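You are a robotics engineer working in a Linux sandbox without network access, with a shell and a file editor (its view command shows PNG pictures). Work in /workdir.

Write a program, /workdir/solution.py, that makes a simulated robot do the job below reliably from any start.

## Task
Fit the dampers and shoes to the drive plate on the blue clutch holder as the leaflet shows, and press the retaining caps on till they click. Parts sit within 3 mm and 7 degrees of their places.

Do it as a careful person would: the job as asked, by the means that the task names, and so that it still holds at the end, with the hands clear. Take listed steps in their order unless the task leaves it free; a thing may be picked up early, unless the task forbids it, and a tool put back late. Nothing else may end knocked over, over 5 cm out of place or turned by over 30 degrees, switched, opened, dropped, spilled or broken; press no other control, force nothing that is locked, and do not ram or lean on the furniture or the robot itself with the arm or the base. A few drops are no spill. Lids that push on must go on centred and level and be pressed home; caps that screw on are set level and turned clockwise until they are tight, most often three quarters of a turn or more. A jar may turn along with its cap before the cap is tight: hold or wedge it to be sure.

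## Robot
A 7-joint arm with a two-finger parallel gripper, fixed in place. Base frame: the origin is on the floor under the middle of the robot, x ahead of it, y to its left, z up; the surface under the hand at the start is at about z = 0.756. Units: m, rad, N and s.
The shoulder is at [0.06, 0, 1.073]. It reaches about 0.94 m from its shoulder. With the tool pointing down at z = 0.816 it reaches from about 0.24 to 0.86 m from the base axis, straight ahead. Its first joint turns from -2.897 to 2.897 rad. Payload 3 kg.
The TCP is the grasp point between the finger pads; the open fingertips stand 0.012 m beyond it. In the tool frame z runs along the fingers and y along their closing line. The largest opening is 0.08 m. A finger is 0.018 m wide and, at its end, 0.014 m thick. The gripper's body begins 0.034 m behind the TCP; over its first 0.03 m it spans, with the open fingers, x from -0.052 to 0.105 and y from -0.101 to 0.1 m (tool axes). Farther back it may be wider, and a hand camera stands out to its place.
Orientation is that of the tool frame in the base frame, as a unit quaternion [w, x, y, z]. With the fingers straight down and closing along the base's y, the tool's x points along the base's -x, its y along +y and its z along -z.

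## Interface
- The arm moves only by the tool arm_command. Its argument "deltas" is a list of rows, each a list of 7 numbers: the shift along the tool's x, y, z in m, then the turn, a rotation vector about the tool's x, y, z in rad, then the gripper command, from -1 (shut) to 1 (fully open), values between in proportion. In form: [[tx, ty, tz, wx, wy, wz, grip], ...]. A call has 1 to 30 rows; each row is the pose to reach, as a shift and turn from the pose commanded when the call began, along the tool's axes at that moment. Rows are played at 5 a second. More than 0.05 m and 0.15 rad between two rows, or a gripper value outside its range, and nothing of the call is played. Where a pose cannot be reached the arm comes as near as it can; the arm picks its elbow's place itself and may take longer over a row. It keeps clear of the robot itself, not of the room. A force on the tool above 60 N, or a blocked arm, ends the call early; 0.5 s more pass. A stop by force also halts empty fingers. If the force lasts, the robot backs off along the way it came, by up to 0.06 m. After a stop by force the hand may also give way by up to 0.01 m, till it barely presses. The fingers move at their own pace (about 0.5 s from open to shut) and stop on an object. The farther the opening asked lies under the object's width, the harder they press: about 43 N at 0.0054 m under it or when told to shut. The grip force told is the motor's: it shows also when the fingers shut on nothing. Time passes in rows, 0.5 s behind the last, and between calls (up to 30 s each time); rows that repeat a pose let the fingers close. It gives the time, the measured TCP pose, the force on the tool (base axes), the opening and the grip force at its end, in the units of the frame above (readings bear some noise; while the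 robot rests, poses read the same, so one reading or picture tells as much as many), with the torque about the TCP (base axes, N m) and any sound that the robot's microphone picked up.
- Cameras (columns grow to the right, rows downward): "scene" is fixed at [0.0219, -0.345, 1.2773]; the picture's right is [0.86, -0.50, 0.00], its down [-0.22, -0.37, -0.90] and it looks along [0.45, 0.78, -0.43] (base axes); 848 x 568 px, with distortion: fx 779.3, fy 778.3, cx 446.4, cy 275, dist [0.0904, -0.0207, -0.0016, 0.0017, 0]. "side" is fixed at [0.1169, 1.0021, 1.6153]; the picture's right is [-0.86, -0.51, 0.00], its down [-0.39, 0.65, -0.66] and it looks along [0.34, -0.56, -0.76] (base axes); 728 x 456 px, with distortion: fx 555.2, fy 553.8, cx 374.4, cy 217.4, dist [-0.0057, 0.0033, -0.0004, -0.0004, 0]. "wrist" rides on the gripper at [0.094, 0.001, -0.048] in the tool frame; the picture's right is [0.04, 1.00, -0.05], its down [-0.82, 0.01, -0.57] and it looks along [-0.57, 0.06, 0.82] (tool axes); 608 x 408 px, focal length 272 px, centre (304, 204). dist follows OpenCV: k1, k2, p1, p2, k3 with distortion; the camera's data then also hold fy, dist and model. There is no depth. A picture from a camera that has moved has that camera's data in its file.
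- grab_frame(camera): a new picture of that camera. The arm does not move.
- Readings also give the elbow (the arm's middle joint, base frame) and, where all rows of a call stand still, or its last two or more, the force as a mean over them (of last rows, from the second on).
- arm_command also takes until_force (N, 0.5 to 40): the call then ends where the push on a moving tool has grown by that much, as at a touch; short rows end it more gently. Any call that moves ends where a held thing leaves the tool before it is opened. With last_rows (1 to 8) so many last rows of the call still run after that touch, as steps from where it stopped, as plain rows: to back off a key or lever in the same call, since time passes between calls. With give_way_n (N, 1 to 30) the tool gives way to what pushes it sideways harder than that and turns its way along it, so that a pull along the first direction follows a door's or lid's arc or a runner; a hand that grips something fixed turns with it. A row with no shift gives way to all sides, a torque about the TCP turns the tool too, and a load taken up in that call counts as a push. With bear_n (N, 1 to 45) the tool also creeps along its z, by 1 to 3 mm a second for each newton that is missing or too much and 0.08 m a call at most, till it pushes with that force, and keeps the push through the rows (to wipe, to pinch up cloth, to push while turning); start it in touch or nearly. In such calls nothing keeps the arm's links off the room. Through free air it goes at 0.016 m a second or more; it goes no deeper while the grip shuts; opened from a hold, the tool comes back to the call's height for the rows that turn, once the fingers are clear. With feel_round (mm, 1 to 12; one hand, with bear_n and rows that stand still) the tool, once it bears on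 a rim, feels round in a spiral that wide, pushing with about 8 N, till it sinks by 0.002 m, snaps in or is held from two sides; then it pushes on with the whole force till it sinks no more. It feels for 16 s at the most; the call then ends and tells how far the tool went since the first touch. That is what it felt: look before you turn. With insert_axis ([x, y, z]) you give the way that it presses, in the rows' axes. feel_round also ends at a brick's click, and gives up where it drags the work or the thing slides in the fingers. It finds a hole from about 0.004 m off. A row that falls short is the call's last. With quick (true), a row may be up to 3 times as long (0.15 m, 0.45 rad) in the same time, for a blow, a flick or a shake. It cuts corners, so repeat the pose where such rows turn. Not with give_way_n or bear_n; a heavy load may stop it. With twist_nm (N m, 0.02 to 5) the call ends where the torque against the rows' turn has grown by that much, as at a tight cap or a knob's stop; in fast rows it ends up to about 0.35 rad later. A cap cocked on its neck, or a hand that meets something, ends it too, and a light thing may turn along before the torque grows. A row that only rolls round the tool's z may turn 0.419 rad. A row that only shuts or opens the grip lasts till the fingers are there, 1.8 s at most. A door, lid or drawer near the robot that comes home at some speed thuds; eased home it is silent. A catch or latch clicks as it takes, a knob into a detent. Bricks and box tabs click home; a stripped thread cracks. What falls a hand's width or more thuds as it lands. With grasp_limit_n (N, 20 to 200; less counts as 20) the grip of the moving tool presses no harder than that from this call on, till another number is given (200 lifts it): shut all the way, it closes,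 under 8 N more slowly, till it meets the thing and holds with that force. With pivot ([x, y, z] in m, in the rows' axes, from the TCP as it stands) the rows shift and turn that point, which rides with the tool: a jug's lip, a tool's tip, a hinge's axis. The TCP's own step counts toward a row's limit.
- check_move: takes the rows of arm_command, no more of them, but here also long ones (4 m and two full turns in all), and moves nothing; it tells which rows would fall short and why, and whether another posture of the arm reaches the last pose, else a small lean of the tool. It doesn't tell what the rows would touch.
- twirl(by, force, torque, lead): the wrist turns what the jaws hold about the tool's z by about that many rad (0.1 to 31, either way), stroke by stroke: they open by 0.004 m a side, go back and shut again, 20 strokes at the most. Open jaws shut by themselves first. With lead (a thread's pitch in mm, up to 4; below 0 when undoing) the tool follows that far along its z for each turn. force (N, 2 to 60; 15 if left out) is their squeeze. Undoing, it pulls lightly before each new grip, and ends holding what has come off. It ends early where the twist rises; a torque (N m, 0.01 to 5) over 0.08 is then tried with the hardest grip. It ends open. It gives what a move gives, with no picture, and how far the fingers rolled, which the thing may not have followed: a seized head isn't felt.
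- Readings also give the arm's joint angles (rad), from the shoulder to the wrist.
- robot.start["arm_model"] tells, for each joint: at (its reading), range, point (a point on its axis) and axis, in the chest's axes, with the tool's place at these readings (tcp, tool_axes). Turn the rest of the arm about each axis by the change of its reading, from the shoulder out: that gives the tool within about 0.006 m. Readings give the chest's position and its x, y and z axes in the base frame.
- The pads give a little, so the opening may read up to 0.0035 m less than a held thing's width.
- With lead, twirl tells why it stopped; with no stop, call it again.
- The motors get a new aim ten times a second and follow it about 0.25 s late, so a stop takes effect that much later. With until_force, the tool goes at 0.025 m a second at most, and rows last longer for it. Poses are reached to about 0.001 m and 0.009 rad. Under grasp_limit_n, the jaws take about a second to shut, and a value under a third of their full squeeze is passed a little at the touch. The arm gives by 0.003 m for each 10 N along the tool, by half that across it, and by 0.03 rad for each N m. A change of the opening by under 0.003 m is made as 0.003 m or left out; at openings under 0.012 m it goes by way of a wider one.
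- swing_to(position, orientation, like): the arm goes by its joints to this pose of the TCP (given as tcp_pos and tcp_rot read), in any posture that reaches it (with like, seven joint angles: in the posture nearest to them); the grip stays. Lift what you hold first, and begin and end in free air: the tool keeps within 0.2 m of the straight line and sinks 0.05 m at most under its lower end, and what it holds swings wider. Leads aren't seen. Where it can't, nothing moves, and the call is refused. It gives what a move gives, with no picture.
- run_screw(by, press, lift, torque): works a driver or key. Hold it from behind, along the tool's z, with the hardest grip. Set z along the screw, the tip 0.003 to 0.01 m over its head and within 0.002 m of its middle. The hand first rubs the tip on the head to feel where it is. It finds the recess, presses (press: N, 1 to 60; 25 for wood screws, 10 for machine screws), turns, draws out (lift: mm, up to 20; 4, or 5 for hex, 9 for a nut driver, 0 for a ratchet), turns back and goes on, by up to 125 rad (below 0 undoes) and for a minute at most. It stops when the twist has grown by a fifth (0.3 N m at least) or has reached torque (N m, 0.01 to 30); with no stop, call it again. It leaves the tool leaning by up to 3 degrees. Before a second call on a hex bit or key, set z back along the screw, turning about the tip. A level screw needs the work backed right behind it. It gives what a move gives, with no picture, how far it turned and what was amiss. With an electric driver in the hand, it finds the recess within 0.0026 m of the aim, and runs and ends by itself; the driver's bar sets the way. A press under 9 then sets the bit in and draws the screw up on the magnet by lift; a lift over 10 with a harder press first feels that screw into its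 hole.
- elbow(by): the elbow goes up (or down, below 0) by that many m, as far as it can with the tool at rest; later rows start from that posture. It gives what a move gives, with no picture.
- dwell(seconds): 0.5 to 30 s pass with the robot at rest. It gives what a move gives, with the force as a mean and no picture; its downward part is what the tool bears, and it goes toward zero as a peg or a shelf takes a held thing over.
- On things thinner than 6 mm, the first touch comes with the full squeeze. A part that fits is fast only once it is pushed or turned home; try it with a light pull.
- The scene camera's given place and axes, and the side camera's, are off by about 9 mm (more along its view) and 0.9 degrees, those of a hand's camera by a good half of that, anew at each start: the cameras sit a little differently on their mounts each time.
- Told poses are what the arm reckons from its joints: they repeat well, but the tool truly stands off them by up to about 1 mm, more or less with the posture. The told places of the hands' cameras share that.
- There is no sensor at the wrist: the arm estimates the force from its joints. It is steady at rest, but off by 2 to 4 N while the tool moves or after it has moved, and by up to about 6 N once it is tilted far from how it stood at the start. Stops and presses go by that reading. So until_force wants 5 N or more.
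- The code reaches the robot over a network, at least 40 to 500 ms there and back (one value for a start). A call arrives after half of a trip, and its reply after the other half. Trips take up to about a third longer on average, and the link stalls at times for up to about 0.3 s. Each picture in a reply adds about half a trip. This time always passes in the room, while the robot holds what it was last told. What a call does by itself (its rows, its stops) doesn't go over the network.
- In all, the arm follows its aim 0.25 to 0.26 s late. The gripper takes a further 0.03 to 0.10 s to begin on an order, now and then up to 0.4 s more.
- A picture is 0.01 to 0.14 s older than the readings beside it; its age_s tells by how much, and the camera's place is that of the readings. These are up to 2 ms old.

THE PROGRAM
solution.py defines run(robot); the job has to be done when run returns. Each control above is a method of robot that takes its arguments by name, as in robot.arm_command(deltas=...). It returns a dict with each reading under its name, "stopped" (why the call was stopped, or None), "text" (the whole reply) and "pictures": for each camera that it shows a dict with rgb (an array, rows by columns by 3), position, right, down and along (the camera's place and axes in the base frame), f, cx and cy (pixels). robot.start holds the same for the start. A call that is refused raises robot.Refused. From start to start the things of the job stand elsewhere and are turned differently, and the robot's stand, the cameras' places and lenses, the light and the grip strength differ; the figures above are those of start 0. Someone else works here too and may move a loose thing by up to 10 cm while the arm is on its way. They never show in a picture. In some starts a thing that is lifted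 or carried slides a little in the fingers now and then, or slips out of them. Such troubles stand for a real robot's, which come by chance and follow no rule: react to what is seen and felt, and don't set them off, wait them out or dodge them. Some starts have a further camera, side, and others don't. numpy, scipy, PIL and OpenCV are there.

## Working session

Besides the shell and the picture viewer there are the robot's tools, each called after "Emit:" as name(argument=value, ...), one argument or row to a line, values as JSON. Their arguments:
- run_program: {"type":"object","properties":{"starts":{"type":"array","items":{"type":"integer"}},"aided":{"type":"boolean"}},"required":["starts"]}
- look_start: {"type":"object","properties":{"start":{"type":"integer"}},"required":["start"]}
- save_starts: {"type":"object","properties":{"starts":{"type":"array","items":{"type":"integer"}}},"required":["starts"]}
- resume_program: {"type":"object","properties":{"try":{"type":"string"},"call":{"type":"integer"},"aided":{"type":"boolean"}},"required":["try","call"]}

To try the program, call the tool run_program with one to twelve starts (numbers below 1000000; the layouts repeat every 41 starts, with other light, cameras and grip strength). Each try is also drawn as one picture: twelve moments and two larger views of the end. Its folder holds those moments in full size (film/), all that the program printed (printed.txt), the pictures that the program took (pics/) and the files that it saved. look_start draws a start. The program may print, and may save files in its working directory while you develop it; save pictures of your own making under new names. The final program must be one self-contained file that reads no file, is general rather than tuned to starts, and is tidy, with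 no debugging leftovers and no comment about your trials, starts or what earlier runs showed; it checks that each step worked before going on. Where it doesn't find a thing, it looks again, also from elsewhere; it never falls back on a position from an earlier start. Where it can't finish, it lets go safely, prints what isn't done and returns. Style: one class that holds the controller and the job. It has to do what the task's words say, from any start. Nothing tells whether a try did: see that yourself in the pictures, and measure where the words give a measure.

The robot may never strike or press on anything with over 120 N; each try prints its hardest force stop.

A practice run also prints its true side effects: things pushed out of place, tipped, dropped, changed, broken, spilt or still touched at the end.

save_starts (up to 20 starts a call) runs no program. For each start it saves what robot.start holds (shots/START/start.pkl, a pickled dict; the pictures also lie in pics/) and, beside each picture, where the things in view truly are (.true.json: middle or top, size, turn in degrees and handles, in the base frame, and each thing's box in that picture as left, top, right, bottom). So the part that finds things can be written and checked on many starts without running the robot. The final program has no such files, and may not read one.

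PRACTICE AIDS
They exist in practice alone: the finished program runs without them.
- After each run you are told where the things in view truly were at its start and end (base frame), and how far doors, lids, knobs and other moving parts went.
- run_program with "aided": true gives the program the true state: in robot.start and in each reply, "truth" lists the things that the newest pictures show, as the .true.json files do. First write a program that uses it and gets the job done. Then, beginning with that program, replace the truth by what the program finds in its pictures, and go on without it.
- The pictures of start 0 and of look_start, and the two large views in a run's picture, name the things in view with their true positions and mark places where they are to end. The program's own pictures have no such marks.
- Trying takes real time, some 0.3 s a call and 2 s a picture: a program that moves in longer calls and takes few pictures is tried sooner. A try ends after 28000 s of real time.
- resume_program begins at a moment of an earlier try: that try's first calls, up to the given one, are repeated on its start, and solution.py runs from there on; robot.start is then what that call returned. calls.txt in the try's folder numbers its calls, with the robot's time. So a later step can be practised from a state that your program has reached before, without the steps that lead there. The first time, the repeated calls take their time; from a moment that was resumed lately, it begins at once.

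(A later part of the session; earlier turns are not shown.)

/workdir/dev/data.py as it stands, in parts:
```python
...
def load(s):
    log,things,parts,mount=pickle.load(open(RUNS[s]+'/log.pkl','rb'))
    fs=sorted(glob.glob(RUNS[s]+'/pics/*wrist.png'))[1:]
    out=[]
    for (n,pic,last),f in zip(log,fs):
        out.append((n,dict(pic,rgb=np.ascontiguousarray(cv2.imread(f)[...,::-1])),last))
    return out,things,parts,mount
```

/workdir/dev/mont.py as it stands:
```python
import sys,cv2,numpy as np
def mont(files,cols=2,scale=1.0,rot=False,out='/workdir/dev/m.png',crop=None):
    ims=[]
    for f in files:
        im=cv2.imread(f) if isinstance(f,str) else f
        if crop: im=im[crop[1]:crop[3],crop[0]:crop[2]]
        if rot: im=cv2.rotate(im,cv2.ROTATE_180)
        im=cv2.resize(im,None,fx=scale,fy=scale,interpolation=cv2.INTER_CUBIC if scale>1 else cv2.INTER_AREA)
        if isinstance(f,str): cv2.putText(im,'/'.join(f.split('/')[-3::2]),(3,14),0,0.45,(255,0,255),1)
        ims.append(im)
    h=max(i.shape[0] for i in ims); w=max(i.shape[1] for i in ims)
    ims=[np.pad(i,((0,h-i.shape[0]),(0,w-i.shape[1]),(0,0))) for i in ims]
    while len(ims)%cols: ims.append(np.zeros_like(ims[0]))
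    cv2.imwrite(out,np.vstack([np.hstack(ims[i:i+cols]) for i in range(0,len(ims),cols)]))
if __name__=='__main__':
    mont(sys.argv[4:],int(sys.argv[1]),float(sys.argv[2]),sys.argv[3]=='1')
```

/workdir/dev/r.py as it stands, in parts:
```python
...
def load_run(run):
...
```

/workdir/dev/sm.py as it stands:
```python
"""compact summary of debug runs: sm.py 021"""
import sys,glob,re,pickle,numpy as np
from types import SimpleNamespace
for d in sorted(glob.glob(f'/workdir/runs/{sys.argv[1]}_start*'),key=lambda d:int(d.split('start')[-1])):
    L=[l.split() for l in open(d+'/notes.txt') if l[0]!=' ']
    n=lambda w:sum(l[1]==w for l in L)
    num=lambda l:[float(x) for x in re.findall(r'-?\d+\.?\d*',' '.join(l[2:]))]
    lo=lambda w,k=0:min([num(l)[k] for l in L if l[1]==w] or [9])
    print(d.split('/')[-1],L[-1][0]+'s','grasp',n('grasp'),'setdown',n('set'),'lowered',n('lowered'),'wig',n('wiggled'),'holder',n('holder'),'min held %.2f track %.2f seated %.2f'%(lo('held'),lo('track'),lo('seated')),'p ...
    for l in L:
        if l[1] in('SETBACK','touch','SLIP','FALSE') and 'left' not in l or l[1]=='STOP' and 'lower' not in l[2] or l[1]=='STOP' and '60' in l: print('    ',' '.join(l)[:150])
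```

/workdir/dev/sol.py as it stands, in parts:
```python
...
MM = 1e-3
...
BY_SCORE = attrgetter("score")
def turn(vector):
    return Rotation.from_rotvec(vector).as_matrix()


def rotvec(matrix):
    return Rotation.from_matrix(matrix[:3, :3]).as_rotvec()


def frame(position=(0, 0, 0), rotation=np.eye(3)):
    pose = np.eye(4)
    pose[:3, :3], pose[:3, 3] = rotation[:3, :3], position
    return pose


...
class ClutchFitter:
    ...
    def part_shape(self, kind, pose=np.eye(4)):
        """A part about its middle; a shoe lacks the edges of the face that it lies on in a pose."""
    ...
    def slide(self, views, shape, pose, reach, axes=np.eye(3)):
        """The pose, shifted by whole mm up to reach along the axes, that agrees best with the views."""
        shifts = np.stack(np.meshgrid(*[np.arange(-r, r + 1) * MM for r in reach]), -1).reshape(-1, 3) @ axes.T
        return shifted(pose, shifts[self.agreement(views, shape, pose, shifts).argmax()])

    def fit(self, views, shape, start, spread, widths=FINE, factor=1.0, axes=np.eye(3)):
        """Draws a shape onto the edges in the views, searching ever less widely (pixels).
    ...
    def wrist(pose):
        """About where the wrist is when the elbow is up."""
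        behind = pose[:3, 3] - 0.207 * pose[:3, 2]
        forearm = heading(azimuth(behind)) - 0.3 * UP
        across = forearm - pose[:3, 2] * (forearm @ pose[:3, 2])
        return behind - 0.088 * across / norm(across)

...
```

Emit:
run_program(
  starts=[310,311,312,313,314,315,316,317,318,319,320,321],
)

```text
start 310: the program ran to its end; ended at 584 s after 368 calls; force stops 0; side effects: none; picture: runs/039_start310/film.png
truly, at the start (base frame, m): clutch holder middle [0.405, 0.447, 0.79], turned -100.0 degrees; rubber damper middle [0.391, 0.339, 0.776], turned -136.0 degrees; clutch shoe middle [0.238, 0.586, 0.775], turned -102.0 degrees; rubber damper middle [0.528, 0.278, 0.765], turned 43.0 degrees; clutch shoe middle [0.328, 0.622, 0.777], turned -1.0 degrees; rubber damper middle [0.521, 0.405, 0.765], turned 142.0 degrees; clutch shoe middle [0.4, 0.679, 0.777], turned 110.0 degrees; retaining cap middle [0.416, 0.298, 0.775], turned 54.0 degrees; retaining cap middle [0.56, 0.356, 0.765], turned -18.0 degrees; retaining cap middle [0.466, 0.239, 0.765], turned -27.0 degrees; shoe board middle [0.351, 0.626, 0.764], turned -58.0 degrees
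truly, at the end (base frame, m): clutch holder middle [0.405, 0.449, 0.79], turned -102.0 degrees; rubber damper middle [0.425, 0.415, 0.802], turned -106.0 degrees; clutch shoe middle [0.433, 0.465, 0.803], turned -11.0 degrees; rubber damper middle [0.367, 0.448, 0.802], turned -103.0 degrees; clutch shoe middle [0.405, 0.416, 0.803], turned -132.0 degrees; rubber damper middle [0.424, 0.482, 0.802], turned 147.0 degrees; clutch shoe middle [0.377, 0.465, 0.803], turned 109.0 degrees; retaining cap middle [0.378, 0.418, 0.816], turned 62.0 degrees; retaining cap middle [0.446, 0.44, 0.816], turned -7.0 degrees; retaining cap middle [0.392, 0.488, 0.816], turned 76.0 degrees; damper board middle [0.457, 0.319, 0.764], turned -60.0 degrees; shoe board middle [0.351, 0.626, 0.764], turned -58.0 degrees; broken clip middle [0.542, 0.492, 0.761], turned -103.0 degrees
All dampers, shoes and caps are fitted.

start 311: the program ran to its end; ended at 627 s after 354 calls; force stops 0; side effects: none; picture: runs/039_start311/film.png
truly, at the start (base frame, m): clutch holder middle [0.323, 0.605, 0.794], turned 121.0 degrees; rubber damper middle [0.418, 0.435, 0.779], turned 61.0 degrees; clutch shoe middle [0.151, 0.572, 0.776], turned 62.0 degrees; rubber damper middle [0.435, 0.363, 0.779], turned 156.0 degrees; clutch shoe middle [0.155, 0.674, 0.781], turned 106.0 degrees; rubber damper middle [0.435, 0.545, 0.769], turned 12.0 degrees; clutch shoe middle [0.223, 0.745, 0.781], turned 4.0 degrees; retaining cap middle [0.511, 0.46, 0.778], turned 8.0 degrees; retaining cap middle [0.383, 0.399, 0.778], turned -13.0 degrees; retaining cap middle [0.373, 0.37, 0.768], turned 74.0 degrees; damper board middle [0.459, 0.446, 0.768], turned -33.0 degrees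; broken clip middle [0.503, 0.634, 0.765], turned -89.0 degrees; shoe board middle [0.198, 0.707, 0.768], turned -46.0 degrees; rag middle [0.733, 0.449, 0.781], its own corners [[0.722, 0.453, 0.773], [0.762, 0.456, 0.764], [0.836, 0.571, 0.764], [0.631, 0.462, 0.769]], 45% lying open
truly, at the end (base frame, m): clutch holder middle [0.321, 0.603, 0.794], turned 122.0 degrees; rubber damper middle [0.33, 0.566, 0.806], turned 70.0 degrees; clutch shoe middle [0.299, 0.626, 0.807], turned 91.0 degrees; rubber damper middle [0.285, 0.614, 0.806], turned -127.0 degrees; clutch shoe middle [0.312, 0.572, 0.807], turned -148.0 degrees; rubber damper middle [0.349, 0.629, 0.806], turned -107.0 degrees; clutch shoe middle [0.353, 0.61, 0.807], turned -29.0 degrees; retaining cap middle [0.286, 0.581, 0.82], turned 31.0 degrees; retaining cap middle [0.32, 0.644, 0.82], turned -3.0 degrees; retaining cap middle [0.358, 0.583, 0.82], turned 87.0 degrees; damper board middle [0.459, 0.446, 0.768], turned -33.0 degrees; shoe board middle [0.198, 0.707, 0.768], turned -46.0 degrees
All dampers, shoes and caps are fitted.

start 312: the program ran to its end; ended at 552 s after 356 calls; force stops 0; side effects: none; picture: runs/039_start312/film.png
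truly, at the start (base frame, m): clutch holder middle [0.464, 0.404, 0.799], turned -154.0 degrees; rubber damper middle [0.545, 0.252, 0.784], turned -46.0 degrees; clutch shoe middle [0.322, 0.537, 0.786], turned 142.0 degrees; rubber damper middle [0.507, 0.223, 0.784], turned -173.0 degrees; clutch shoe middle [0.444, 0.625, 0.786], turned -2.0 degrees; rubber damper middle [0.497, 0.294, 0.775], turned -163.0 degrees; clutch shoe middle [0.501, 0.565, 0.786], turned -96.0 degrees; retaining cap middle [0.584, 0.267, 0.783], turned 16.0 degrees; retaining cap middle [0.605, 0.294, 0.783], turned -116.0 degrees; retaining cap middle [0.635, 0.264, 0.783], turned 1.0 degrees
truly, at the end (base frame, m): clutch holder middle [0.465, 0.403, 0.799], turned -156.0 degrees; rubber damper middle [0.449, 0.369, 0.811], turned -32.0 degrees; clutch shoe middle [0.439, 0.384, 0.812], turned 173.0 degrees; rubber damper middle [0.502, 0.407, 0.811], turned 139.0 degrees; clutch shoe middle [0.494, 0.39, 0.812], turned -66.0 degrees; rubber damper middle [0.443, 0.434, 0.811], turned -132.0 degrees; clutch shoe middle [0.461, 0.435, 0.812], turned 53.0 degrees; retaining cap middle [0.424, 0.407, 0.824], turned 42.0 degrees; retaining cap middle [0.488, 0.436, 0.824], turned -108.0 degrees; retaining cap middle [0.481, 0.366, 0.824], turned 12.0 degrees; damper board middle [0.584, 0.23, 0.773], turned -44.0 degrees; shoe board middle [0.403, 0.556, 0.774], turned -51.0 degrees
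All dampers, shoes and caps are fitted.

start 313: the program ran to its end; ended at 688 s after 441 calls; force stops 0; side effects: none; picture: runs/039_start313/film.png
truly, at the start (base frame, m): clutch holder middle [0.224, 0.502, 0.797], turned -122.0 degrees; rubber damper middle [0.365, 0.478, 0.782], turned -42.0 degrees; clutch shoe middle [0.107, 0.615, 0.783], turned -103.0 degrees; rubber damper middle [0.416, 0.462, 0.782], turned 17.0 degrees; clutch shoe middle [0.14, 0.742, 0.783], turned -95.0 degrees; rubber damper middle [0.305, 0.369, 0.772], turned -160.0 degrees; clutch shoe middle [0.197, 0.699, 0.783], turned 48.0 degrees; retaining cap middle [0.318, 0.428, 0.781], turned -38.0 degrees; retaining cap middle [0.342, 0.456, 0.781], turned 140.0 degrees; retaining cap middle [0.408, 0.413, 0.781], turned -71.0 degrees; shoe board middle [0.107, 0.676, 0.771], turned -42.0 degrees; broken clip middle [0.333, 0.653, 0.767], turned 122.0 degrees
truly, at the end (base frame, m): clutch holder middle [0.221, 0.506, 0.797], turned -121.0 degrees; rubber damper middle [0.228, 0.467, 0.809], turned -29.0 degrees; clutch shoe middle [0.254, 0.512, 0.81], turned -32.0 degrees; rubber damper middle [0.184, 0.519, 0.809], turned 86.0 degrees; clutch shoe middle [0.21, 0.474, 0.81], turned -152.0 degrees; rubber damper middle [0.251, 0.531, 0.809], turned -99.0 degrees; clutch shoe middle [0.199, 0.531, 0.81], turned 88.0 degrees; retaining cap middle [0.257, 0.484, 0.823], turned -37.0 degrees; retaining cap middle [0.222, 0.548, 0.823], turned 162.0 degrees; retaining cap middle [0.184, 0.485, 0.823], turned -49.0 degrees; damper board middle [0.368, 0.466, 0.771], turned -22.0 degrees; broken clip middle [0.333, 0.653, 0.767], turned 122.0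 degrees; shoe board middle [0.107, 0.676, 0.771], turned -42.0 degrees
Setback: there is no room or reach for the hand.
Setback: there is no room or reach for the hand.
Setback: the damper had to be nudged.
All dampers, shoes and caps are fitted.

start 314: the program ran to its end; ended at 522 s after 358 calls; force stops 0; side effects: none; picture: runs/039_start314/film.png
truly, at the start (base frame, m): clutch holder middle [0.459, 0.191, 0.784], turned -46.0 degrees; rubber damper middle [0.608, 0.012, 0.767], turned -26.0 degrees; clutch shoe middle [0.321, 0.424, 0.768], turned 67.0 degrees; rubber damper middle [0.474, 0.091, 0.767], turned -117.0 degrees; clutch shoe middle [0.449, 0.383, 0.768], turned 137.0 degrees; rubber damper middle [0.604, 0.105, 0.767], turned 19.0 degrees; clutch shoe middle [0.494, 0.464, 0.768], turned -55.0 degrees; retaining cap middle [0.482, -0.005, 0.766], turned 121.0 degrees; retaining cap middle [0.544, 0.103, 0.766], turned 142.0 degrees; retaining cap middle [0.459, 0.075, 0.766], turned -89.0 degrees; broken clip middle [0.624, 0.217, 0.753], turned -75.0 degrees; damper board middle [0.537, 0.046, 0.756], turned -84.0 degrees; shoe board middle [0.438, 0.398, 0.756], turned -77.0 degrees; snap ring middle [0.848, 0.28, 0.792], turned -27.0 degrees; hand file middle [0.84, 0.173, 0.755], turned -40.0 degrees; ring gear middle [0.848, 0.28, 0.782], turned -27.0 degrees
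truly, at the end (base frame, m): clutch holder middle [0.459, 0.19, 0.785], turned -47.0 degrees; rubber damper middle [0.435, 0.156, 0.798], turned 3.0 degrees; clutch shoe middle [0.488, 0.17, 0.799], turned -78.0 degrees; rubber damper middle [0.501, 0.186, 0.798], turned 168.0 degrees; clutch shoe middle [0.427, 0.175, 0.799], turned 162.0 degrees; rubber damper middle [0.441, 0.228, 0.798], turned 83.0 degrees; clutch shoe middle [0.462, 0.225, 0.799], turned 43.0 degrees; retaining cap middle [0.492, 0.221, 0.812], turned 149.0 degrees; retaining cap middle [0.469, 0.146, 0.812], turned 160.0 degrees; retaining cap middle [0.416, 0.203, 0.812], turned -111.0 degrees; damper board middle [0.537, 0.046, 0.756], turned -84.0 degrees; broken clip middle [0.624, 0.217, 0.753], turned -75.0 degrees; shoe board middle [0.438, 0.398, 0.756], turned -77.0 degrees
All dampers, shoes and caps are fitted.

start 315: the program ran to its end; ended at 741 s after 421 calls; force stops 0; side effects: none; picture: runs/039_start315/film.png
truly, at the start (base frame, m): clutch holder middle [0.684, 0.178, 0.791], turned -33.0 degrees; rubber damper middle [0.69, -0.029, 0.774], turned 165.0 degrees; clutch shoe middle [0.606, 0.486, 0.773], turned -98.0 degrees; rubber damper middle [0.582, 0.022, 0.774], turned 130.0 degrees; clutch shoe middle [0.731, 0.401, 0.774], turned 131.0 degrees; rubber damper middle [0.634, 0.036, 0.774], turned 122.0 degrees; clutch shoe middle [0.823, 0.463, 0.774], turned -100.0 degrees; retaining cap middle [0.754, -0.03, 0.763], turned 112.0 degrees; retaining cap middle [0.599, -0.009, 0.773], turned -102.0 degrees; retaining cap middle [0.594, 0.05, 0.773], turned -174.0 degrees; damper board middle [0.665, 0.017, 0.762], turned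 -108.0 degrees
truly, at the end (base frame, m): clutch holder middle [0.683, 0.178, 0.791], turned -33.0 degrees; rubber damper middle [0.725, 0.185, 0.805], turned 150.0 degrees; clutch shoe middle [0.677, 0.214, 0.806], turned 58.0 degrees; rubber damper middle [0.668, 0.138, 0.805], turned 89.0 degrees; clutch shoe middle [0.655, 0.156, 0.806], turned 178.0 degrees; rubber damper middle [0.656, 0.211, 0.805], turned -156.0 degrees; clutch shoe middle [0.717, 0.165, 0.806], turned -63.0 degrees; retaining cap middle [0.704, 0.137, 0.82], turned 137.0 degrees; retaining cap middle [0.708, 0.217, 0.82], turned -88.0 degrees; retaining cap middle [0.637, 0.181, 0.82], turned -166.0 degrees; damper board middle [0.665, 0.017, 0.762], turned -108.0 degrees
Setback: the shoe sits badly between the fingers.
All dampers, shoes and caps are fitted.

start 316: the program ran to its end; ended at 566 s after 376 calls; force stops 0; side effects: none; picture: runs/039_start316/film.png
truly, at the start (base frame, m): clutch holder middle [0.648, 0.209, 0.801], turned 72.0 degrees; rubber damper middle [0.471, 0.082, 0.785], turned -111.0 degrees; clutch shoe middle [0.517, 0.405, 0.786], turned -27.0 degrees; rubber damper middle [0.496, 0.116, 0.774], turned -112.0 degrees; clutch shoe middle [0.616, 0.351, 0.786], turned -147.0 degrees; rubber damper middle [0.652, 0.001, 0.774], turned -99.0 degrees; clutch shoe middle [0.703, 0.429, 0.784], turned 51.0 degrees; retaining cap middle [0.578, 0.001, 0.784], turned -146.0 degrees; retaining cap middle [0.615, -0.027, 0.773], turned -43.0 degrees; retaining cap middle [0.56, 0.072, 0.784], turned -114.0 degrees
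truly, at the end (base frame, m): clutch holder middle [0.603, 0.185, 0.801], turned 61.0 degrees; rubber damper middle [0.573, 0.157, 0.814], turned -107.0 degrees; clutch shoe middle [0.613, 0.218, 0.815], turned 30.0 degrees; rubber damper middle [0.594, 0.225, 0.814], turned -147.0 degrees; clutch shoe middle [0.627, 0.159, 0.815], turned -90.0 degrees; rubber damper middle [0.643, 0.172, 0.814], turned -171.0 degrees; clutch shoe middle [0.569, 0.177, 0.815], turned 151.0 degrees; retaining cap middle [0.642, 0.207, 0.828], turned -132.0 degrees; retaining cap middle [0.604, 0.14, 0.828], turned 31.0 degrees; retaining cap middle [0.564, 0.207, 0.828], turned -125.0 degrees; damper board middle [0.553, 0.046, 0.773], turned -79.0 degrees; shoe board middle [0.606, 0.367, 0.773], turned -100.0 degrees; broken clip middle [0.74, 0.136, 0.769], turned -95.0 degrees
All dampers, shoes and caps are fitted.

start 317: the program ran to its end; ended at 635 s after 413 calls; force stops 0; side effects: none; picture: runs/039_start317/film.png
truly, at the start (base frame, m): clutch holder middle [0.142, 0.499, 0.782], turned 77.0 degrees; rubber damper middle [0.288, 0.39, 0.767], turned 34.0 degrees; clutch shoe middle [0.018, 0.566, 0.764], turned -28.0 degrees; rubber damper middle [0.343, 0.482, 0.767], turned 17.0 degrees; clutch shoe middle [0.104, 0.707, 0.767], turned -62.0 degrees; rubber damper middle [0.308, 0.455, 0.767], turned -124.0 degrees; clutch shoe middle [0.03, 0.766, 0.767], turned 21.0 degrees; retaining cap middle [0.238, 0.382, 0.766], turned -34.0 degrees; retaining cap middle [0.249, 0.442, 0.766], turned 177.0 degrees; retaining cap middle [0.391, 0.498, 0.755], turned 178.0 degrees; damper board middle [0.277, 0.437, 0.755], turned -22.0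 degrees; shoe board middle [0.003, 0.683, 0.755], turned -40.0 degrees
truly, at the end (base frame, m): clutch holder middle [0.139, 0.499, 0.782], turned 78.0 degrees; rubber damper middle [0.179, 0.499, 0.794], turned 110.0 degrees; clutch shoe middle [0.168, 0.482, 0.796], turned -71.0 degrees; rubber damper middle [0.119, 0.533, 0.794], turned 35.0 degrees; clutch shoe middle [0.11, 0.482, 0.796], turned 168.0 degrees; rubber damper middle [0.119, 0.464, 0.794], turned -155.0 degrees; clutch shoe middle [0.139, 0.532, 0.795], turned 49.0 degrees; retaining cap middle [0.097, 0.507, 0.809], turned -25.0 degrees; retaining cap middle [0.153, 0.458, 0.809], turned -160.0 degrees; retaining cap middle [0.168, 0.531, 0.809], turned -161.0 degrees; damper board middle [0.277, 0.437, 0.755], turned -22.0 degrees; shoe board middle [0.003, 0.683, 0.755], turned -40.0 degrees; broken clip middle [0.27, 0.679, 0.752], turned -61.0 degrees
Setback: the holder was not where it had been.
All dampers, shoes and caps are fitted.

start 318: the program ran to its end; ended at 567 s after 388 calls; force stops 0; side effects: none; picture: runs/039_start318/film.png
truly, at the start (base frame, m): clutch holder middle [0.58, 0.038, 0.797], turned 80.0 degrees; rubber damper middle [0.627, -0.093, 0.782], turned 152.0 degrees; clutch shoe middle [0.534, 0.303, 0.778], turned -52.0 degrees; rubber damper middle [0.536, -0.086, 0.782], turned -148.0 degrees; clutch shoe middle [0.641, 0.259, 0.784], turned 94.0 degrees; rubber damper middle [0.624, -0.175, 0.773], turned -53.0 degrees; clutch shoe middle [0.753, 0.204, 0.78], turned 115.0 degrees; retaining cap middle [0.67, -0.175, 0.772], turned 80.0 degrees; retaining cap middle [0.516, -0.164, 0.772], turned -80.0 degrees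; retaining cap middle [0.586, -0.125, 0.781], turned -31.0 degrees
truly, at the end (base frame, m): clutch holder middle [0.58, 0.035, 0.797], turned 79.0 degrees; rubber damper middle [0.617, 0.036, 0.809], turned 139.0 degrees; clutch shoe middle [0.552, 0.019, 0.81], turned 168.0 degrees; rubber damper middle [0.56, 0.068, 0.809], turned -58.0 degrees; clutch shoe middle [0.607, 0.02, 0.81], turned -72.0 degrees; rubber damper middle [0.561, 0.002, 0.809], turned 12.0 degrees; clutch shoe middle [0.579, 0.068, 0.81], turned 48.0 degrees; retaining cap middle [0.606, 0.066, 0.823], turned 100.0 degrees; retaining cap middle [0.54, 0.043, 0.823], turned -96.0 degrees; retaining cap middle [0.592, -0.003, 0.823], turned -12.0 degrees; damper board middle [0.597, -0.095, 0.771], turned -75.0 degrees; shoe board middle [0.644, 0.237, 0.772], turned -100.0 degrees; broken clip middle [0.761, -0.012, 0.769], turned -63.0 degrees
All dampers, shoes and caps are fitted.

start 319: the program ran to its end; ended at 719 s after 433 calls; force stops 0; side effects: none; picture: runs/039_start319/film.png
truly, at the start (base frame, m): clutch holder middle [0.524, 0.473, 0.801], turned 37.0 degrees; rubber damper middle [0.648, 0.294, 0.783], turned -40.0 degrees; clutch shoe middle [0.384, 0.479, 0.784], turned 49.0 degrees; rubber damper middle [0.585, 0.224, 0.783], turned -18.0 degrees; clutch shoe middle [0.324, 0.557, 0.784], turned -36.0 degrees; rubber damper middle [0.594, 0.366, 0.773], turned 168.0 degrees; clutch shoe middle [0.5, 0.637, 0.784], turned -116.0 degrees; retaining cap middle [0.67, 0.367, 0.774], turned -49.0 degrees; retaining cap middle [0.519, 0.304, 0.782], turned 120.0 degrees; retaining cap middle [0.588, 0.303, 0.782], turned -172.0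 degrees; damper board middle [0.591, 0.27, 0.771], turned -71.0 degrees
truly, at the end (base frame, m): clutch holder middle [0.524, 0.472, 0.801], turned 38.0 degrees; rubber damper middle [0.531, 0.515, 0.814], turned -12.0 degrees; clutch shoe middle [0.488, 0.479, 0.815], turned 127.0 degrees; rubber damper middle [0.556, 0.444, 0.814], turned 55.0 degrees; clutch shoe middle [0.547, 0.5, 0.815], turned 7.0 degrees; rubber damper middle [0.483, 0.458, 0.814], turned 85.0 degrees; clutch shoe middle [0.536, 0.438, 0.815], turned -113.0 degrees; retaining cap middle [0.495, 0.509, 0.83], turned 61.0 degrees; retaining cap middle [0.57, 0.478, 0.83], turned 128.0 degrees; retaining cap middle [0.506, 0.429, 0.83], turned -162.0 degrees; damper board middle [0.591, 0.27, 0.771], turned -71.0 degrees; shoe board middle [0.438, 0.603, 0.771], turned -53.0 degrees
All dampers, shoes and caps are fitted.

start 320: the program ran to its end; ended at 602 s after 355 calls; force stops 0; side effects: none; picture: runs/039_start320/film.png
truly, at the start (base frame, m): clutch holder middle [0.302, 0.497, 0.789], turned 176.0 degrees; rubber damper middle [0.344, 0.321, 0.774], turned -171.0 degrees; clutch shoe middle [0.12, 0.575, 0.774], turned 41.0 degrees; rubber damper middle [0.435, 0.381, 0.774], turned -127.0 degrees; clutch shoe middle [0.176, 0.625, 0.774], turned -18.0 degrees; rubber damper middle [0.345, 0.352, 0.774], turned 3.0 degrees; clutch shoe middle [0.272, 0.672, 0.774], turned 149.0 degrees; retaining cap middle [0.442, 0.323, 0.773], turned 8.0 degrees; retaining cap middle [0.381, 0.411, 0.773], turned -41.0 degrees; retaining cap middle [0.322, 0.276, 0.762], turned 129.0 degrees; damper board middle [0.408, 0.359, 0.762], turned -40.0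 degrees; broken clip middle [0.447, 0.501, 0.758], turned -99.0 degrees; shoe board middle [0.183, 0.616, 0.761], turned -45.0 degrees; snap ring middle [0.592, 0.677, 0.8], turned -4.0 degrees
truly, at the end (base frame, m): clutch holder middle [0.301, 0.496, 0.789], turned 178.0 degrees; rubber damper middle [0.27, 0.47, 0.802], turned 155.0 degrees; clutch shoe middle [0.268, 0.491, 0.803], turned 148.0 degrees; rubber damper middle [0.339, 0.482, 0.802], turned -49.0 degrees; clutch shoe middle [0.323, 0.47, 0.803], turned -93.0 degrees; rubber damper middle [0.295, 0.536, 0.802], turned 27.0 degrees; clutch shoe middle [0.313, 0.528, 0.803], turned 28.0 degrees; retaining cap middle [0.265, 0.52, 0.816], turned 41.0 degrees; retaining cap middle [0.3, 0.453, 0.816], turned -74.0 degrees; retaining cap middle [0.34, 0.517, 0.816], turned 144.0 degrees; damper board middle [0.408, 0.359, 0.762], turned -40.0 degrees; broken clip middle [0.447, 0.501, 0.758], turned -99.0 degrees; shoe board middle [0.183, 0.616, 0.761], turned -45.0 degrees
All dampers, shoes and caps are fitted.

start 321: the program ran to its end; ended at 1434 s after 784 calls; force stops 0; side effects: none; picture: runs/039_start321/film.png
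truly, at the start (base frame, m): clutch holder middle [0.447, 0.3, 0.789], turned 149.0 degrees; rubber damper middle [0.504, 0.062, 0.774], turned -79.0 degrees; clutch shoe middle [0.391, 0.437, 0.776], turned 100.0 degrees; rubber damper middle [0.53, 0.18, 0.774], turned -98.0 degrees; clutch shoe middle [0.497, 0.449, 0.776], turned 16.0 degrees; rubber damper middle [0.575, 0.165, 0.774], turned -74.0 degrees; clutch shoe middle [0.557, 0.523, 0.776], turned 35.0 degrees; retaining cap middle [0.556, 0.125, 0.773], turned 60.0 degrees; retaining cap middle [0.616, 0.065, 0.764], turned -1.0 degrees; retaining cap middle [0.429, 0.135, 0.764], turned 177.0 degrees; damper board middle [0.547, 0.141, 0.763], turned -62.0 degrees; broken clip middle [0.662, 0.264, 0.76], turned -120.0 degrees; shoe board middle [0.482, 0.452, 0.764], turned -83.0 degrees
truly, at the end (base frame, m): clutch holder middle [0.444, 0.302, 0.789], turned 148.0 degrees; rubber damper middle [0.468, 0.273, 0.8], turned -36.0 degrees; clutch shoe middle [0.449, 0.27, 0.801], turned -122.0 degrees; rubber damper middle [0.457, 0.337, 0.8], turned -80.0 degrees; clutch shoe middle [0.468, 0.321, 0.801], turned -2.0 degrees; rubber damper middle [0.407, 0.295, 0.8], turned 81.0 degrees; clutch shoe middle [0.415, 0.312, 0.801], turned 119.0 degrees; retaining cap middle [0.422, 0.267, 0.814], turned 86.0 degrees; retaining cap middle [0.485, 0.3, 0.814], turned 17.0 degrees; retaining cap middle [0.425, 0.337, 0.814], turned -85.0 degrees; damper board middle [0.547, 0.141, 0.763], turned -62.0 degrees; shoe board middle [0.482, 0.452, 0.764], turned -83.0 degrees; broken clip middle [0.662, 0.264, 0.76], turned -120.0 degrees
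Setback: the part slipped out of the fingers.
Setback: the part slipped out of the fingers.
Setback: the part slipped out of the fingers.
Setback: there is no room or reach for the hand.
Setback: the part slipped out of the fingers.
All dampers, shoes and caps are fitted.
```

```bash
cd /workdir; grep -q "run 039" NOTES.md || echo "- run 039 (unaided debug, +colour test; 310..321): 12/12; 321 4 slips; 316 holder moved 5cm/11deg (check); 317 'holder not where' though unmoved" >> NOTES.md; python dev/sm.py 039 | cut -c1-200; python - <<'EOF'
import pickle,numpy as np
np.set_printoptions(precision=3,suppress=True)
for s in (316,317):
    S=pickle.load(open(f'runs/039_start{s}/states.pkl','rb'))[0]
    last=None
    for k,x in enumerate(S):
        if x['holder'] is not None and (last is None or np.linalg.norm(x['holder'][:3,3]-last)>.008):
            last=x['holder'][:3,3]; print(s,k,x['time'],last)
EOF
```

```text
039_start310 577s grasp 9 setdown 0 lowered 13 wig 4 holder 1 min held 0.57 track 0.68 seated 0.36 press [('T', 25), ('T', 30), ('T', 21)]
039_start311 620s grasp 9 setdown 0 lowered 12 wig 3 holder 1 min held 0.59 track 0.66 seated 0.42 press [('T', 19), ('T', 18), ('T', 12)]
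039_start312 546s grasp 9 setdown 0 lowered 13 wig 4 holder 1 min held 0.55 track 0.63 seated 0.52 press [('T', 9), ('T', 12), ('T', 17)]
039_start313 682s grasp 10 setdown 1 lowered 11 wig 2 holder 1 min held 0.49 track 0.68 seated 0.42 press [('T', 24), ('T', 23), ('T', 21)]
     177 SETBACK there is no room or reach for the hand
     189 SETBACK there is no room or reach for the hand
     220 SETBACK the damper had to be nudged
039_start314 516s grasp 9 setdown 0 lowered 10 wig 1 holder 1 min held 0.60 track 0.66 seated 0.32 press [('T', 23), ('T', 36), ('T', 35)]
039_start315 733s grasp 11 setdown 2 lowered 9 wig 0 holder 1 min held 0.36 track 0.69 seated 0.48 press [('T', 36), ('T', 41), ('T', 41)]
     382 SETBACK the shoe sits badly between the fingers
     395 touch [0.1 0.4 6.9] [-1. 1.3 1. ]
039_start316 560s grasp 10 setdown 1 lowered 12 wig 3 holder 1 min held 0.59 track 0.70 seated 0.54 press [('T', 7), ('T', 8), ('T', 5)]
039_start317 629s grasp 9 setdown 0 lowered 19 wig 9 holder 2 min held 0.49 track 0.27 seated 0.49 press [('T', 24), ('T', 25), ('T', 24)]
     356 SETBACK the holder was not where it had been
039_start318 562s grasp 10 setdown 1 lowered 10 wig 1 holder 1 min held 0.61 track 0.70 seated 0.46 press [('T', 26), ('T', 38), ('T', 22)]
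039_start319 713s grasp 10 setdown 1 lowered 10 wig 1 holder 1 min held 0.54 track 0.70 seated 0.45 press [('T', 31), ('T', 38), ('T', 31)]
039_start320 596s grasp 9 setdown 0 lowered 12 wig 3 holder 1 min held 0.54 track 0.64 seated 0.48 press [('T', 15), ('T', 11), ('T', 16)]
039_start321 1428s grasp 19 setdown 7 lowered 13 wig 4 holder 2 min held 0.58 track 0.68 seated 0.36 press [('T', 21), ('T', 20), ('T', 19)]
     112 SLIP damper from holder 88 height 116
     112 SETBACK the part slipped out of the fingers
     266 SLIP damper from holder 346 height 52
     266 SETBACK the part slipped out of the fingers
     342 SLIP damper from holder 94 height 115
     342 SETBACK the part slipped out of the fingers
     816 SETBACK there is no room or reach for the hand
     1053 SLIP shoe from holder 226 height 115
     1053 SETBACK the part slipped out of the fingers
316 19 90.9 [0.604 0.185 0.768]
317 19 89.9 [0.142 0.499 0.749]
```

```bash
cd /workdir && awk '$1>=305 && $1<=420' runs/039_start317/notes.txt | grep -v "chk" | cut -c1-120; echo; grep -E " (SLIP|SETBACK|examine|set down|fallen|grasp)" runs/039_start321/notes.txt | cut -c1-90
```

```text
305 felt [ 0.9  0.2 11.6] [ 1.5  1.4 -0.4]
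306 felt [ 0.9  0.1 11.7] [1.3 0.9 0.2]
306 lowered [ 1.6  1.3 14.7] 22.96 [1.3 0.9 0.2]
311 wiggled [ 0.2 -3.3  5. ]
313 felt [ 0.   0.  10.6] [-0.2 -1.6  1.2]
313 lowered [-0.3  0.9 13.6] 22.96 [-0.2 -1.6  1.2]
318 wiggled [ 0.8 -1.9  7. ]
319 felt [ 0.  -0.1 10.4] [ 1.4 -0.9  2.1]
319 lowered [-0.2  0.8 13.4] 22.96 [ 1.4 -0.9  2.1]
321 held 0.52 [ 8.1  4.7 10.2] [-0.6 10.9  1.3] 26.90 #53
321 track 0.27 [-6.6  0.2  0. ] 4.67 #53
356 holder 0.79 1.00
356 SETBACK the holder was not where it had been
376 held 0.68 [ 6.8  4.6 10.8] [ 0.  -0.1 -0.8] 26.90 #63
376 track 0.80 [-0.6  0.   0. ] -0.07 #63
376 pin 0.62 [-0.1  0.2  0. ] #63
378 held 0.87 [ 4.8  4.4 11.6] [ 0.4 -0.2 -1.6] 26.90 #64
378 track 0.80 [ 0.3 -0.1  0. ] 0.02 #64
378 pin 0.59 [ 0.   0.1 -0. ] #64
386 lowered [0.6 0.6 3.5] 22.96 [-1.1 -3.1  4.8]
396 released 0.00
396 track 0.76 [-0.3 -1.   0. ] 0.35 #65
396 seated shoe 0.79 0.50 [0.1 0.  0.1] #65
408 examine shoe 0.80 [0.107 0.706 0.766] 0.57 #67
408 grasp 0.28 0.28 [-32.5  -0.1  -0.6] True
413 hover 0.85 [0.2 0.4 0. ] #68
417 grip 26.90 27.37 [-0.4 -0.1 -0.3]
420 held 0.84 [-9.3  5.8  6.7] [-0.2  0.1 -0.3] 26.90 #69

98 examine damper 0.87 [0.575 0.164 0.774] 0.00 #20
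98 grasp 0.00 0.00 [-1.1  0.   0. ] True
112 SLIP damper from holder 88 height 116
112 SETBACK the part slipped out of the fingers
169 examine damper 0.87 [0.53  0.18  0.774] 0.00 #34
169 grasp 0.01 0.01 [2.6 0.  0. ] True
217 examine damper 0.68 [0.551 0.224 0.765] 85.50 #41
231 examine damper 0.76 [0.551 0.224 0.765] 88.34 #43
231 grasp 5.73 6.62 [ 91.1 -22.9   6.8] False
252 set down 0.13 0.58 [ 0.574 -0.022  0.774] [-101.9   49.8   -0. ] 0.96
266 SLIP damper from holder 346 height 52
266 SETBACK the part slipped out of the fingers
326 examine damper 0.87 [0.504 0.062 0.774] 0.00 #56
326 grasp 0.00 0.00 [0.8 0.  0. ] True
342 SLIP damper from holder 94 height 115
342 SETBACK the part slipped out of the fingers
414 fallen damper 0.17461252 0.20 [0.485 0.272 0.791] 120.54
414 fallen damper 0.16465712 0.15 [0.466 0.27  0.804] 58.93
414 fallen damper 0.1181345 0.23 [0.426 0.271 0.795] 8.15
414 fallen damper 0.10787678 0.26 [0.457 0.296 0.795] 102.76
453 examine damper 0.76 [0.561 0.311 0.764] 92.55 #76
467 examine damper 0.76 [0.561 0.311 0.764] 92.95 #78
467 grasp 5.96 6.52 [-98.6  50.    0. ] False
483 set down -0.06 0.38 [ 0.568 -0.01   0.774] [ -0.  -28.6   0. ] -0.88
511 examine damper 0.87 [ 0.576 -0.008  0.764] 0.00 #81
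511 grasp 0.01 0.01 [-3.2  0.   0. ] True
602 examine damper 0.84 [ 0.605 -0.168  0.765] 91.41 #98
616 examine damper 0.88 [ 0.606 -0.168  0.764] 91.55 #100
616 grasp 3.42 3.68 [-49.5 -29.    0. ] False
632 set down -0.02 0.43 [ 0.575 -0.019  0.774] [-102.    49.8    0. ] -0.99
659 examine damper 0.38 [ 0.569 -0.017  0.775] 118.24 #103
673 examine damper 0.41 [ 0.575 -0.017  0.76 ] 87.65 #105
740 examine damper 0.83 [ 0.575 -0.022  0.764] 86.75 #117
754 examine damper 0.87 [ 0.575 -0.022  0.764] 88.08 #119
754 grasp 4.03 4.06 [ 96.2 -29.    0. ] False
775 set down 0.25 0.69 [ 0.522 -0.017  0.774] [-50.6  49.8   0. ] -0.97
802 examine damper 0.41 [ 0.521 -0.018  0.769] 113.15 #122
816 examine damper 0.50 [ 0.525 -0.019  0.763] 59.53 #124
816 SETBACK there is no room or reach for the hand
830 examine damper 0.81 [ 0.525 -0.021  0.764] 89.18 #126
843 examine damper 0.85 [ 0.525 -0.02   0.764] 94.42 #128
843 grasp 3.84 4.66 [-55.3 -23.    0. ] False
859 set down 0.16 0.60 [ 0.522 -0.016  0.774] [-50.7  49.8   0. ] -0.98
880 examine damper 0.88 [ 0.519 -0.011  0.765] 0.00 #131
880 grasp 0.00 0.00 [-0.7  0.   0. ] True
931 examine shoe 0.78 [0.389 0.439 0.776] 0.34 #138
931 grasp 0.13 0.13 [178.5  -0.2  -0.3] True
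987 examine shoe 0.78 [0.499 0.452 0.776] 0.35 #145
987 grasp 0.13 0.13 [102.2  -0.3  -0.2] True
1036 examine shoe 0.79 [0.558 0.526 0.776] 0.20 #152
1036 grasp 0.90 0.90 [-52.6   0.1   0.2] True
1053 SLIP shoe from holder 226 height 115
1053 SETBACK the part slipped out of the fingers
1102 examine shoe 0.80 [0.553 0.521 0.776] 0.26 #166
1102 grasp 0.83 0.83 [-50.2   0.3  -0.1] True
1151 examine cap 0.80 [0.429 0.135 0.763] 180.00 #173
1164 examine cap 0.81 [0.429 0.135 0.764] 180.00 #175
1164 grasp 3.35 3.35 [  2.3 -29.    0. ] False
1179 set down 0.10 0.54 [ 0.554 -0.019  0.774] [-76.1  49.8   0. ] -0.19
1206 examine cap 0.65 [ 0.557 -0.01   0.765] 89.81 #178
1221 examine cap 0.71 [ 0.556 -0.01   0.765] 90.95 #180
1221 grasp 4.83 5.23 [103.3  42.    0. ] False
1245 set down -0.62 -0.17 [ 0.564 -0.008  0.774] [  0.  -28.6   0. ] 0.94
1270 examine cap 0.79 [ 0.57  -0.008  0.764] 0.00 #183
1270 grasp 0.00 0.00 [1.5 0.  0. ] True
1330 examine cap 0.80 [0.556 0.125 0.774] 0.00 #190
1330 grasp 0.01 0.01 [2.5 0.  0. ] True
1386 examine cap 0.74 [0.617 0.065 0.764] 0.00 #197
1386 grasp 0.01 0.01 [2.5 0.  0. ] True
```

```bash
cd /workdir && awk '$1>=262 && $1<=306' runs/039_start317/notes.txt | grep -v "chk" | cut -c1-120; cd runs/039_start317; python - <<'EOF'
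import sys,glob; sys.path.insert(0,'/workdir/dev')
from mont import mont
f=sorted(glob.glob('pics/*wrist.png'),key=lambda s:int(s.split('/')[1].split('_')[0]))[2:]
mont([f[i] for i in (52,53,64)],3,1.2,True,crop=(220,70,608,408))
EOF
```

```text
265 grip 27.30 27.37 [-0.5 -0.1  0.3]
267 held 0.84 [6.  4.5 7.6] [ 0.3 -0.3  0. ] 27.30 #50
271 held 0.58 [ 9.2  4.7 10.3] [-0.1  0.4 -0.8] 26.90 #51
271 track 0.81 [-0.4 -0.4  0. ] 0.00 #51
271 pin 0.57 [0.1 0.1 0. ] #51
273 held 0.56 [ 8.8  4.7 10.4] [-0.5  0.1 -0.1] 26.90 #52
273 track 0.81 [ 0. -0.  0.] 0.04 #52
273 pin 0.62 [ 0.1 -0.   0. ] #52
280 felt [-0.2  0.7 19.2] [-1.5 -2.5 -0.1]
282 felt [ 0.5  0.7 19.2] [-2.1 -2.1  1.5]
282 lowered [ 0.2  0.6 22.2] 22.96 [-2.1 -2.1  1.5]
287 wiggled [-0.8 -2.8  4.1]
289 felt [-0.1  0.1 16.2] [-0.9 -2.9  1.4]
290 felt [-1.2  0.7 16.2] [-0.2 -2.8  0.4]
291 felt [-1.3  0.8 16. ] [-1.1 -3.3  1. ]
291 lowered [-0.4  0.4 19. ] 22.96 [-1.1 -3.3  1. ]
297 wiggled [ 0.3 -3.5  5.6]
298 felt [ 0.1  0.2 14.5] [ 1.2 -2.6 -0.3]
298 lowered [-0.2  0.4 17.5] 22.96 [ 1.2 -2.6 -0.3]
303 wiggled [1.7 0.9 3.9]
305 felt [ 0.9  0.2 11.6] [ 1.5  1.4 -0.4]
306 felt [ 0.9  0.1 11.7] [1.3 0.9 0.2]
306 lowered [ 1.6  1.3 14.7] 22.96 [1.3 0.9 0.2]
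```

View /workdir/dev/m.png

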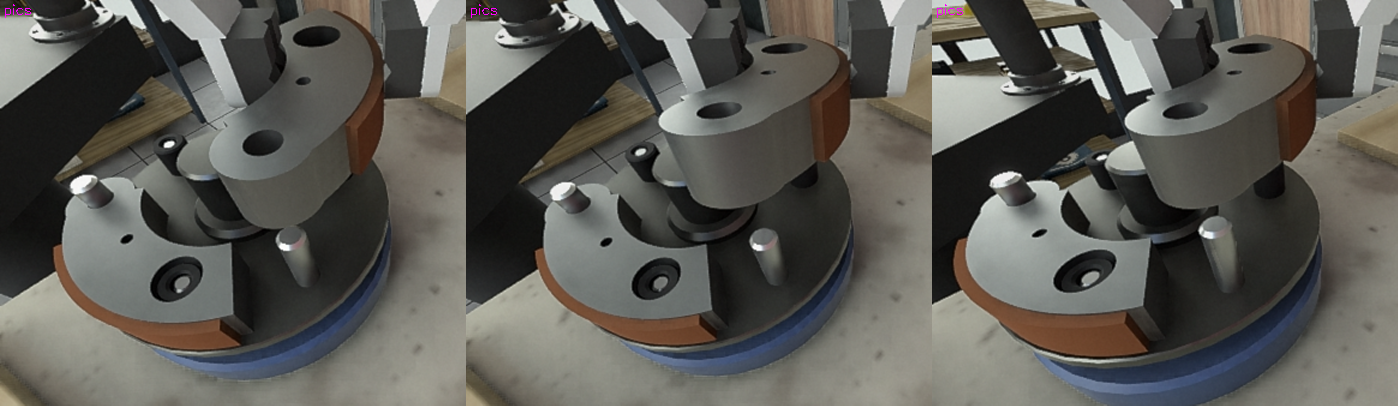

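```bash
cd /workdir/dev && cat > q21.py <<'EOF'
from r import *
import re, os, copy
np.set_printoptions(precision=1,suppress=True)
D=[d for d in sorted(glob.glob('/workdir/runs/0[234]*')) if os.path.exists(d+'/states.pkl') and d.split('/')[-1][:3]>='023']
sc=[]
for d in D:
    run=d.split('/')[-1]; at=None
    for l in open(d+'/notes.txt'):
        m=re.match(r'\d+ held ([\d.]+) \[(.*?)\] \[.*?\] ([\d.]+).*#(\d+)',l)
        if not m or float(m[3])<20: continue
        sc.append(float(m[1]))
        if float(m[1])>.7: continue
        at=at or load_run(run)
        try: c,v=at(int(m[4]))
        except Exception: continue
        if c.held is None: continue
        g=c.held.grip; axes=v.tool[:3,:3]; shape=c.part_shape('shoe'); out=[]
        for pit,reach in (((-.2,-.1,0,.1,.2),(4,1,8)),(np.arange(-.4,.41,.1),(8,2,10))):
            t=time.time()
            st=[c.slide([v],shape,v.tool@frame(rotation=turn([0,p,0]))@g,reach,axes) for p in pit]
            r=max((c.fit([v],shape,s,[.002]*3+[.05]*3+[0],axes=axes) for s in st),key=BY_SCORE); h=inv(v.tool)@r.pose
            out.append('%.2f %s p%.0f %.1fs'%(r.score,h[:3,3]/MM,np.degrees(rotvec(h@inv(g))[1]),time.time()-t))
        print(run,m[4],'was',g[:3,3]/MM,'->',m[1],m[2],'|',*out,sep='  ')
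print(len(sc),np.quantile(sc,[.02,.05,.1,.5])*100)
EOF
python q21.py
```

```text
023_start21  51  was  [0.7 5.2 6.9]  ->  0.53   5.2  5.9 10.6  |  0.41 [ 0.2  5.8 14.6] p-1 0.1s  0.28 [-1.6  7.6 -0.6] p24 0.3s
024_start17  122  was  [ 0.4 -4.8  7. ]  ->  0.69   0.1 -5.2  7.   |  0.69 [ 0.1 -5.2  7. ] p0 0.1s  0.69 [ 0.1 -5.2  7. ] p0 0.3s
029_start28  119  was  [-11.6   6.6   7. ]  ->  0.57  -5.4  6.9 10.1  |  0.55 [-7.1  7.2  9.8] p5 0.1s  0.48 [-16.2   8.1  16. ] p-1 0.3s
029_start28  120  was  [-5.4  6.9 10.1]  ->  0.61  -5.4  7.   9.8  |  0.59 [-3.   7.1  8.9] p1 0.1s  0.63 [-12.9   7.9  13.6] p-0 0.3s
029_start28  121  was  [-5.4  7.   9.8]  ->  0.58  -4.3  7.   9.6  |  0.56 [-7.2  6.4 12.3] p5 0.1s  0.56 [-10.1   6.2  13.9] p4 0.3s
029_start28  122  was  [-4.3  7.   9.6]  ->  0.57  -8.   6.4 12.9  |  0.57 [-8.   6.4 12.9] p4 0.1s  0.63 [-8.   9.2  4.1] p18 0.3s
030_start25  57  was  [-0.5  3.8  8.7]  ->  0.67  0.1 4.1 9.2  |  0.67 [0.1 4.1 9.2] p0 0.1s  0.62 [-2.8  4.  10.1] p-1 0.2s
031_start123  58  was  [0.5 4.5 6.8]  ->  0.61   2.1  4.9 13.5  |  0.80 [ 1.5  4.6 14.5] p-0 0.1s  0.80 [ 1.8  4.6 14.3] p-0 0.2s
031_start141  50  was  [4.2 5.4 8.2]  ->  0.66  5.  4.4 8.1  |  0.66 [5.  4.4 8.1] p0 0.1s  0.66 [5.  4.4 8.1] p0 0.2s
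038_start306  68  was  [0.6 4.7 7.8]  ->  0.69  0.7 4.7 6.7  |  0.69 [0.7 4.7 6.7] p0 0.1s  0.69 [0.7 4.7 6.7] p0 0.3s
039_start310  57  was  [-0.4  5.1  9.7]  ->  0.69  0.1 4.6 9.7  |  0.68 [-1.1  4.6 10.4] p-0 0.1s  0.66 [-3.4  4.8 11.7] p-1 0.2s
039_start314  43  was  [11.  -6.5  7.1]  ->  0.66  10.9 -6.5  7.1  |  0.66 [10.9 -6.5  7.1] p-0 0.2s  0.66 [10.9 -6.5  7.1] p-0 0.3s
039_start315  44  was  [13.5  6.8  6. ]  ->  0.64  14.9  7.2 11.6  |  0.84 [13.6  6.9 12.3] p-1 0.2s  0.84 [13.6  6.9 12.3] p-1 0.3s
039_start315  54  was  [-0.   4.8  6.7]  ->  0.36   3.   5.3 11.1  |  0.82 [ 2.7  4.9 14.4] p0 0.1s  0.82 [ 2.7  4.9 14.4] p-0 0.3s
039_start317  51  was  [6.  4.5 7.6]  ->  0.58   9.2  4.7 10.3  |  0.88 [ 3.9  4.4 12.4] p-0 0.1s  0.88 [ 3.9  4.4 12.4] p-0 0.3s
039_start317  52  was  [ 9.2  4.7 10.3]  ->  0.56   8.8  4.7 10.4  |  0.56 [ 8.8  4.7 10.4] p0 0.2s  0.56 [ 8.8  4.7 10.4] p0 0.3s
039_start317  53  was  [ 8.8  4.7 10.4]  ->  0.52   8.1  4.7 10.2  |  0.52 [ 8.1  4.7 10.2] p11 0.2s  0.82 [ 4.9  4.4 11.6] p11 0.3s
039_start317  63  was  [ 8.1  4.7 10.2]  ->  0.68   6.8  4.6 10.8  |  0.68 [ 6.8  4.6 10.8] p-0 0.1s  0.68 [ 6.8  4.6 10.8] p-0 0.3s
667 [67.3 76.  78.  84. ]
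```

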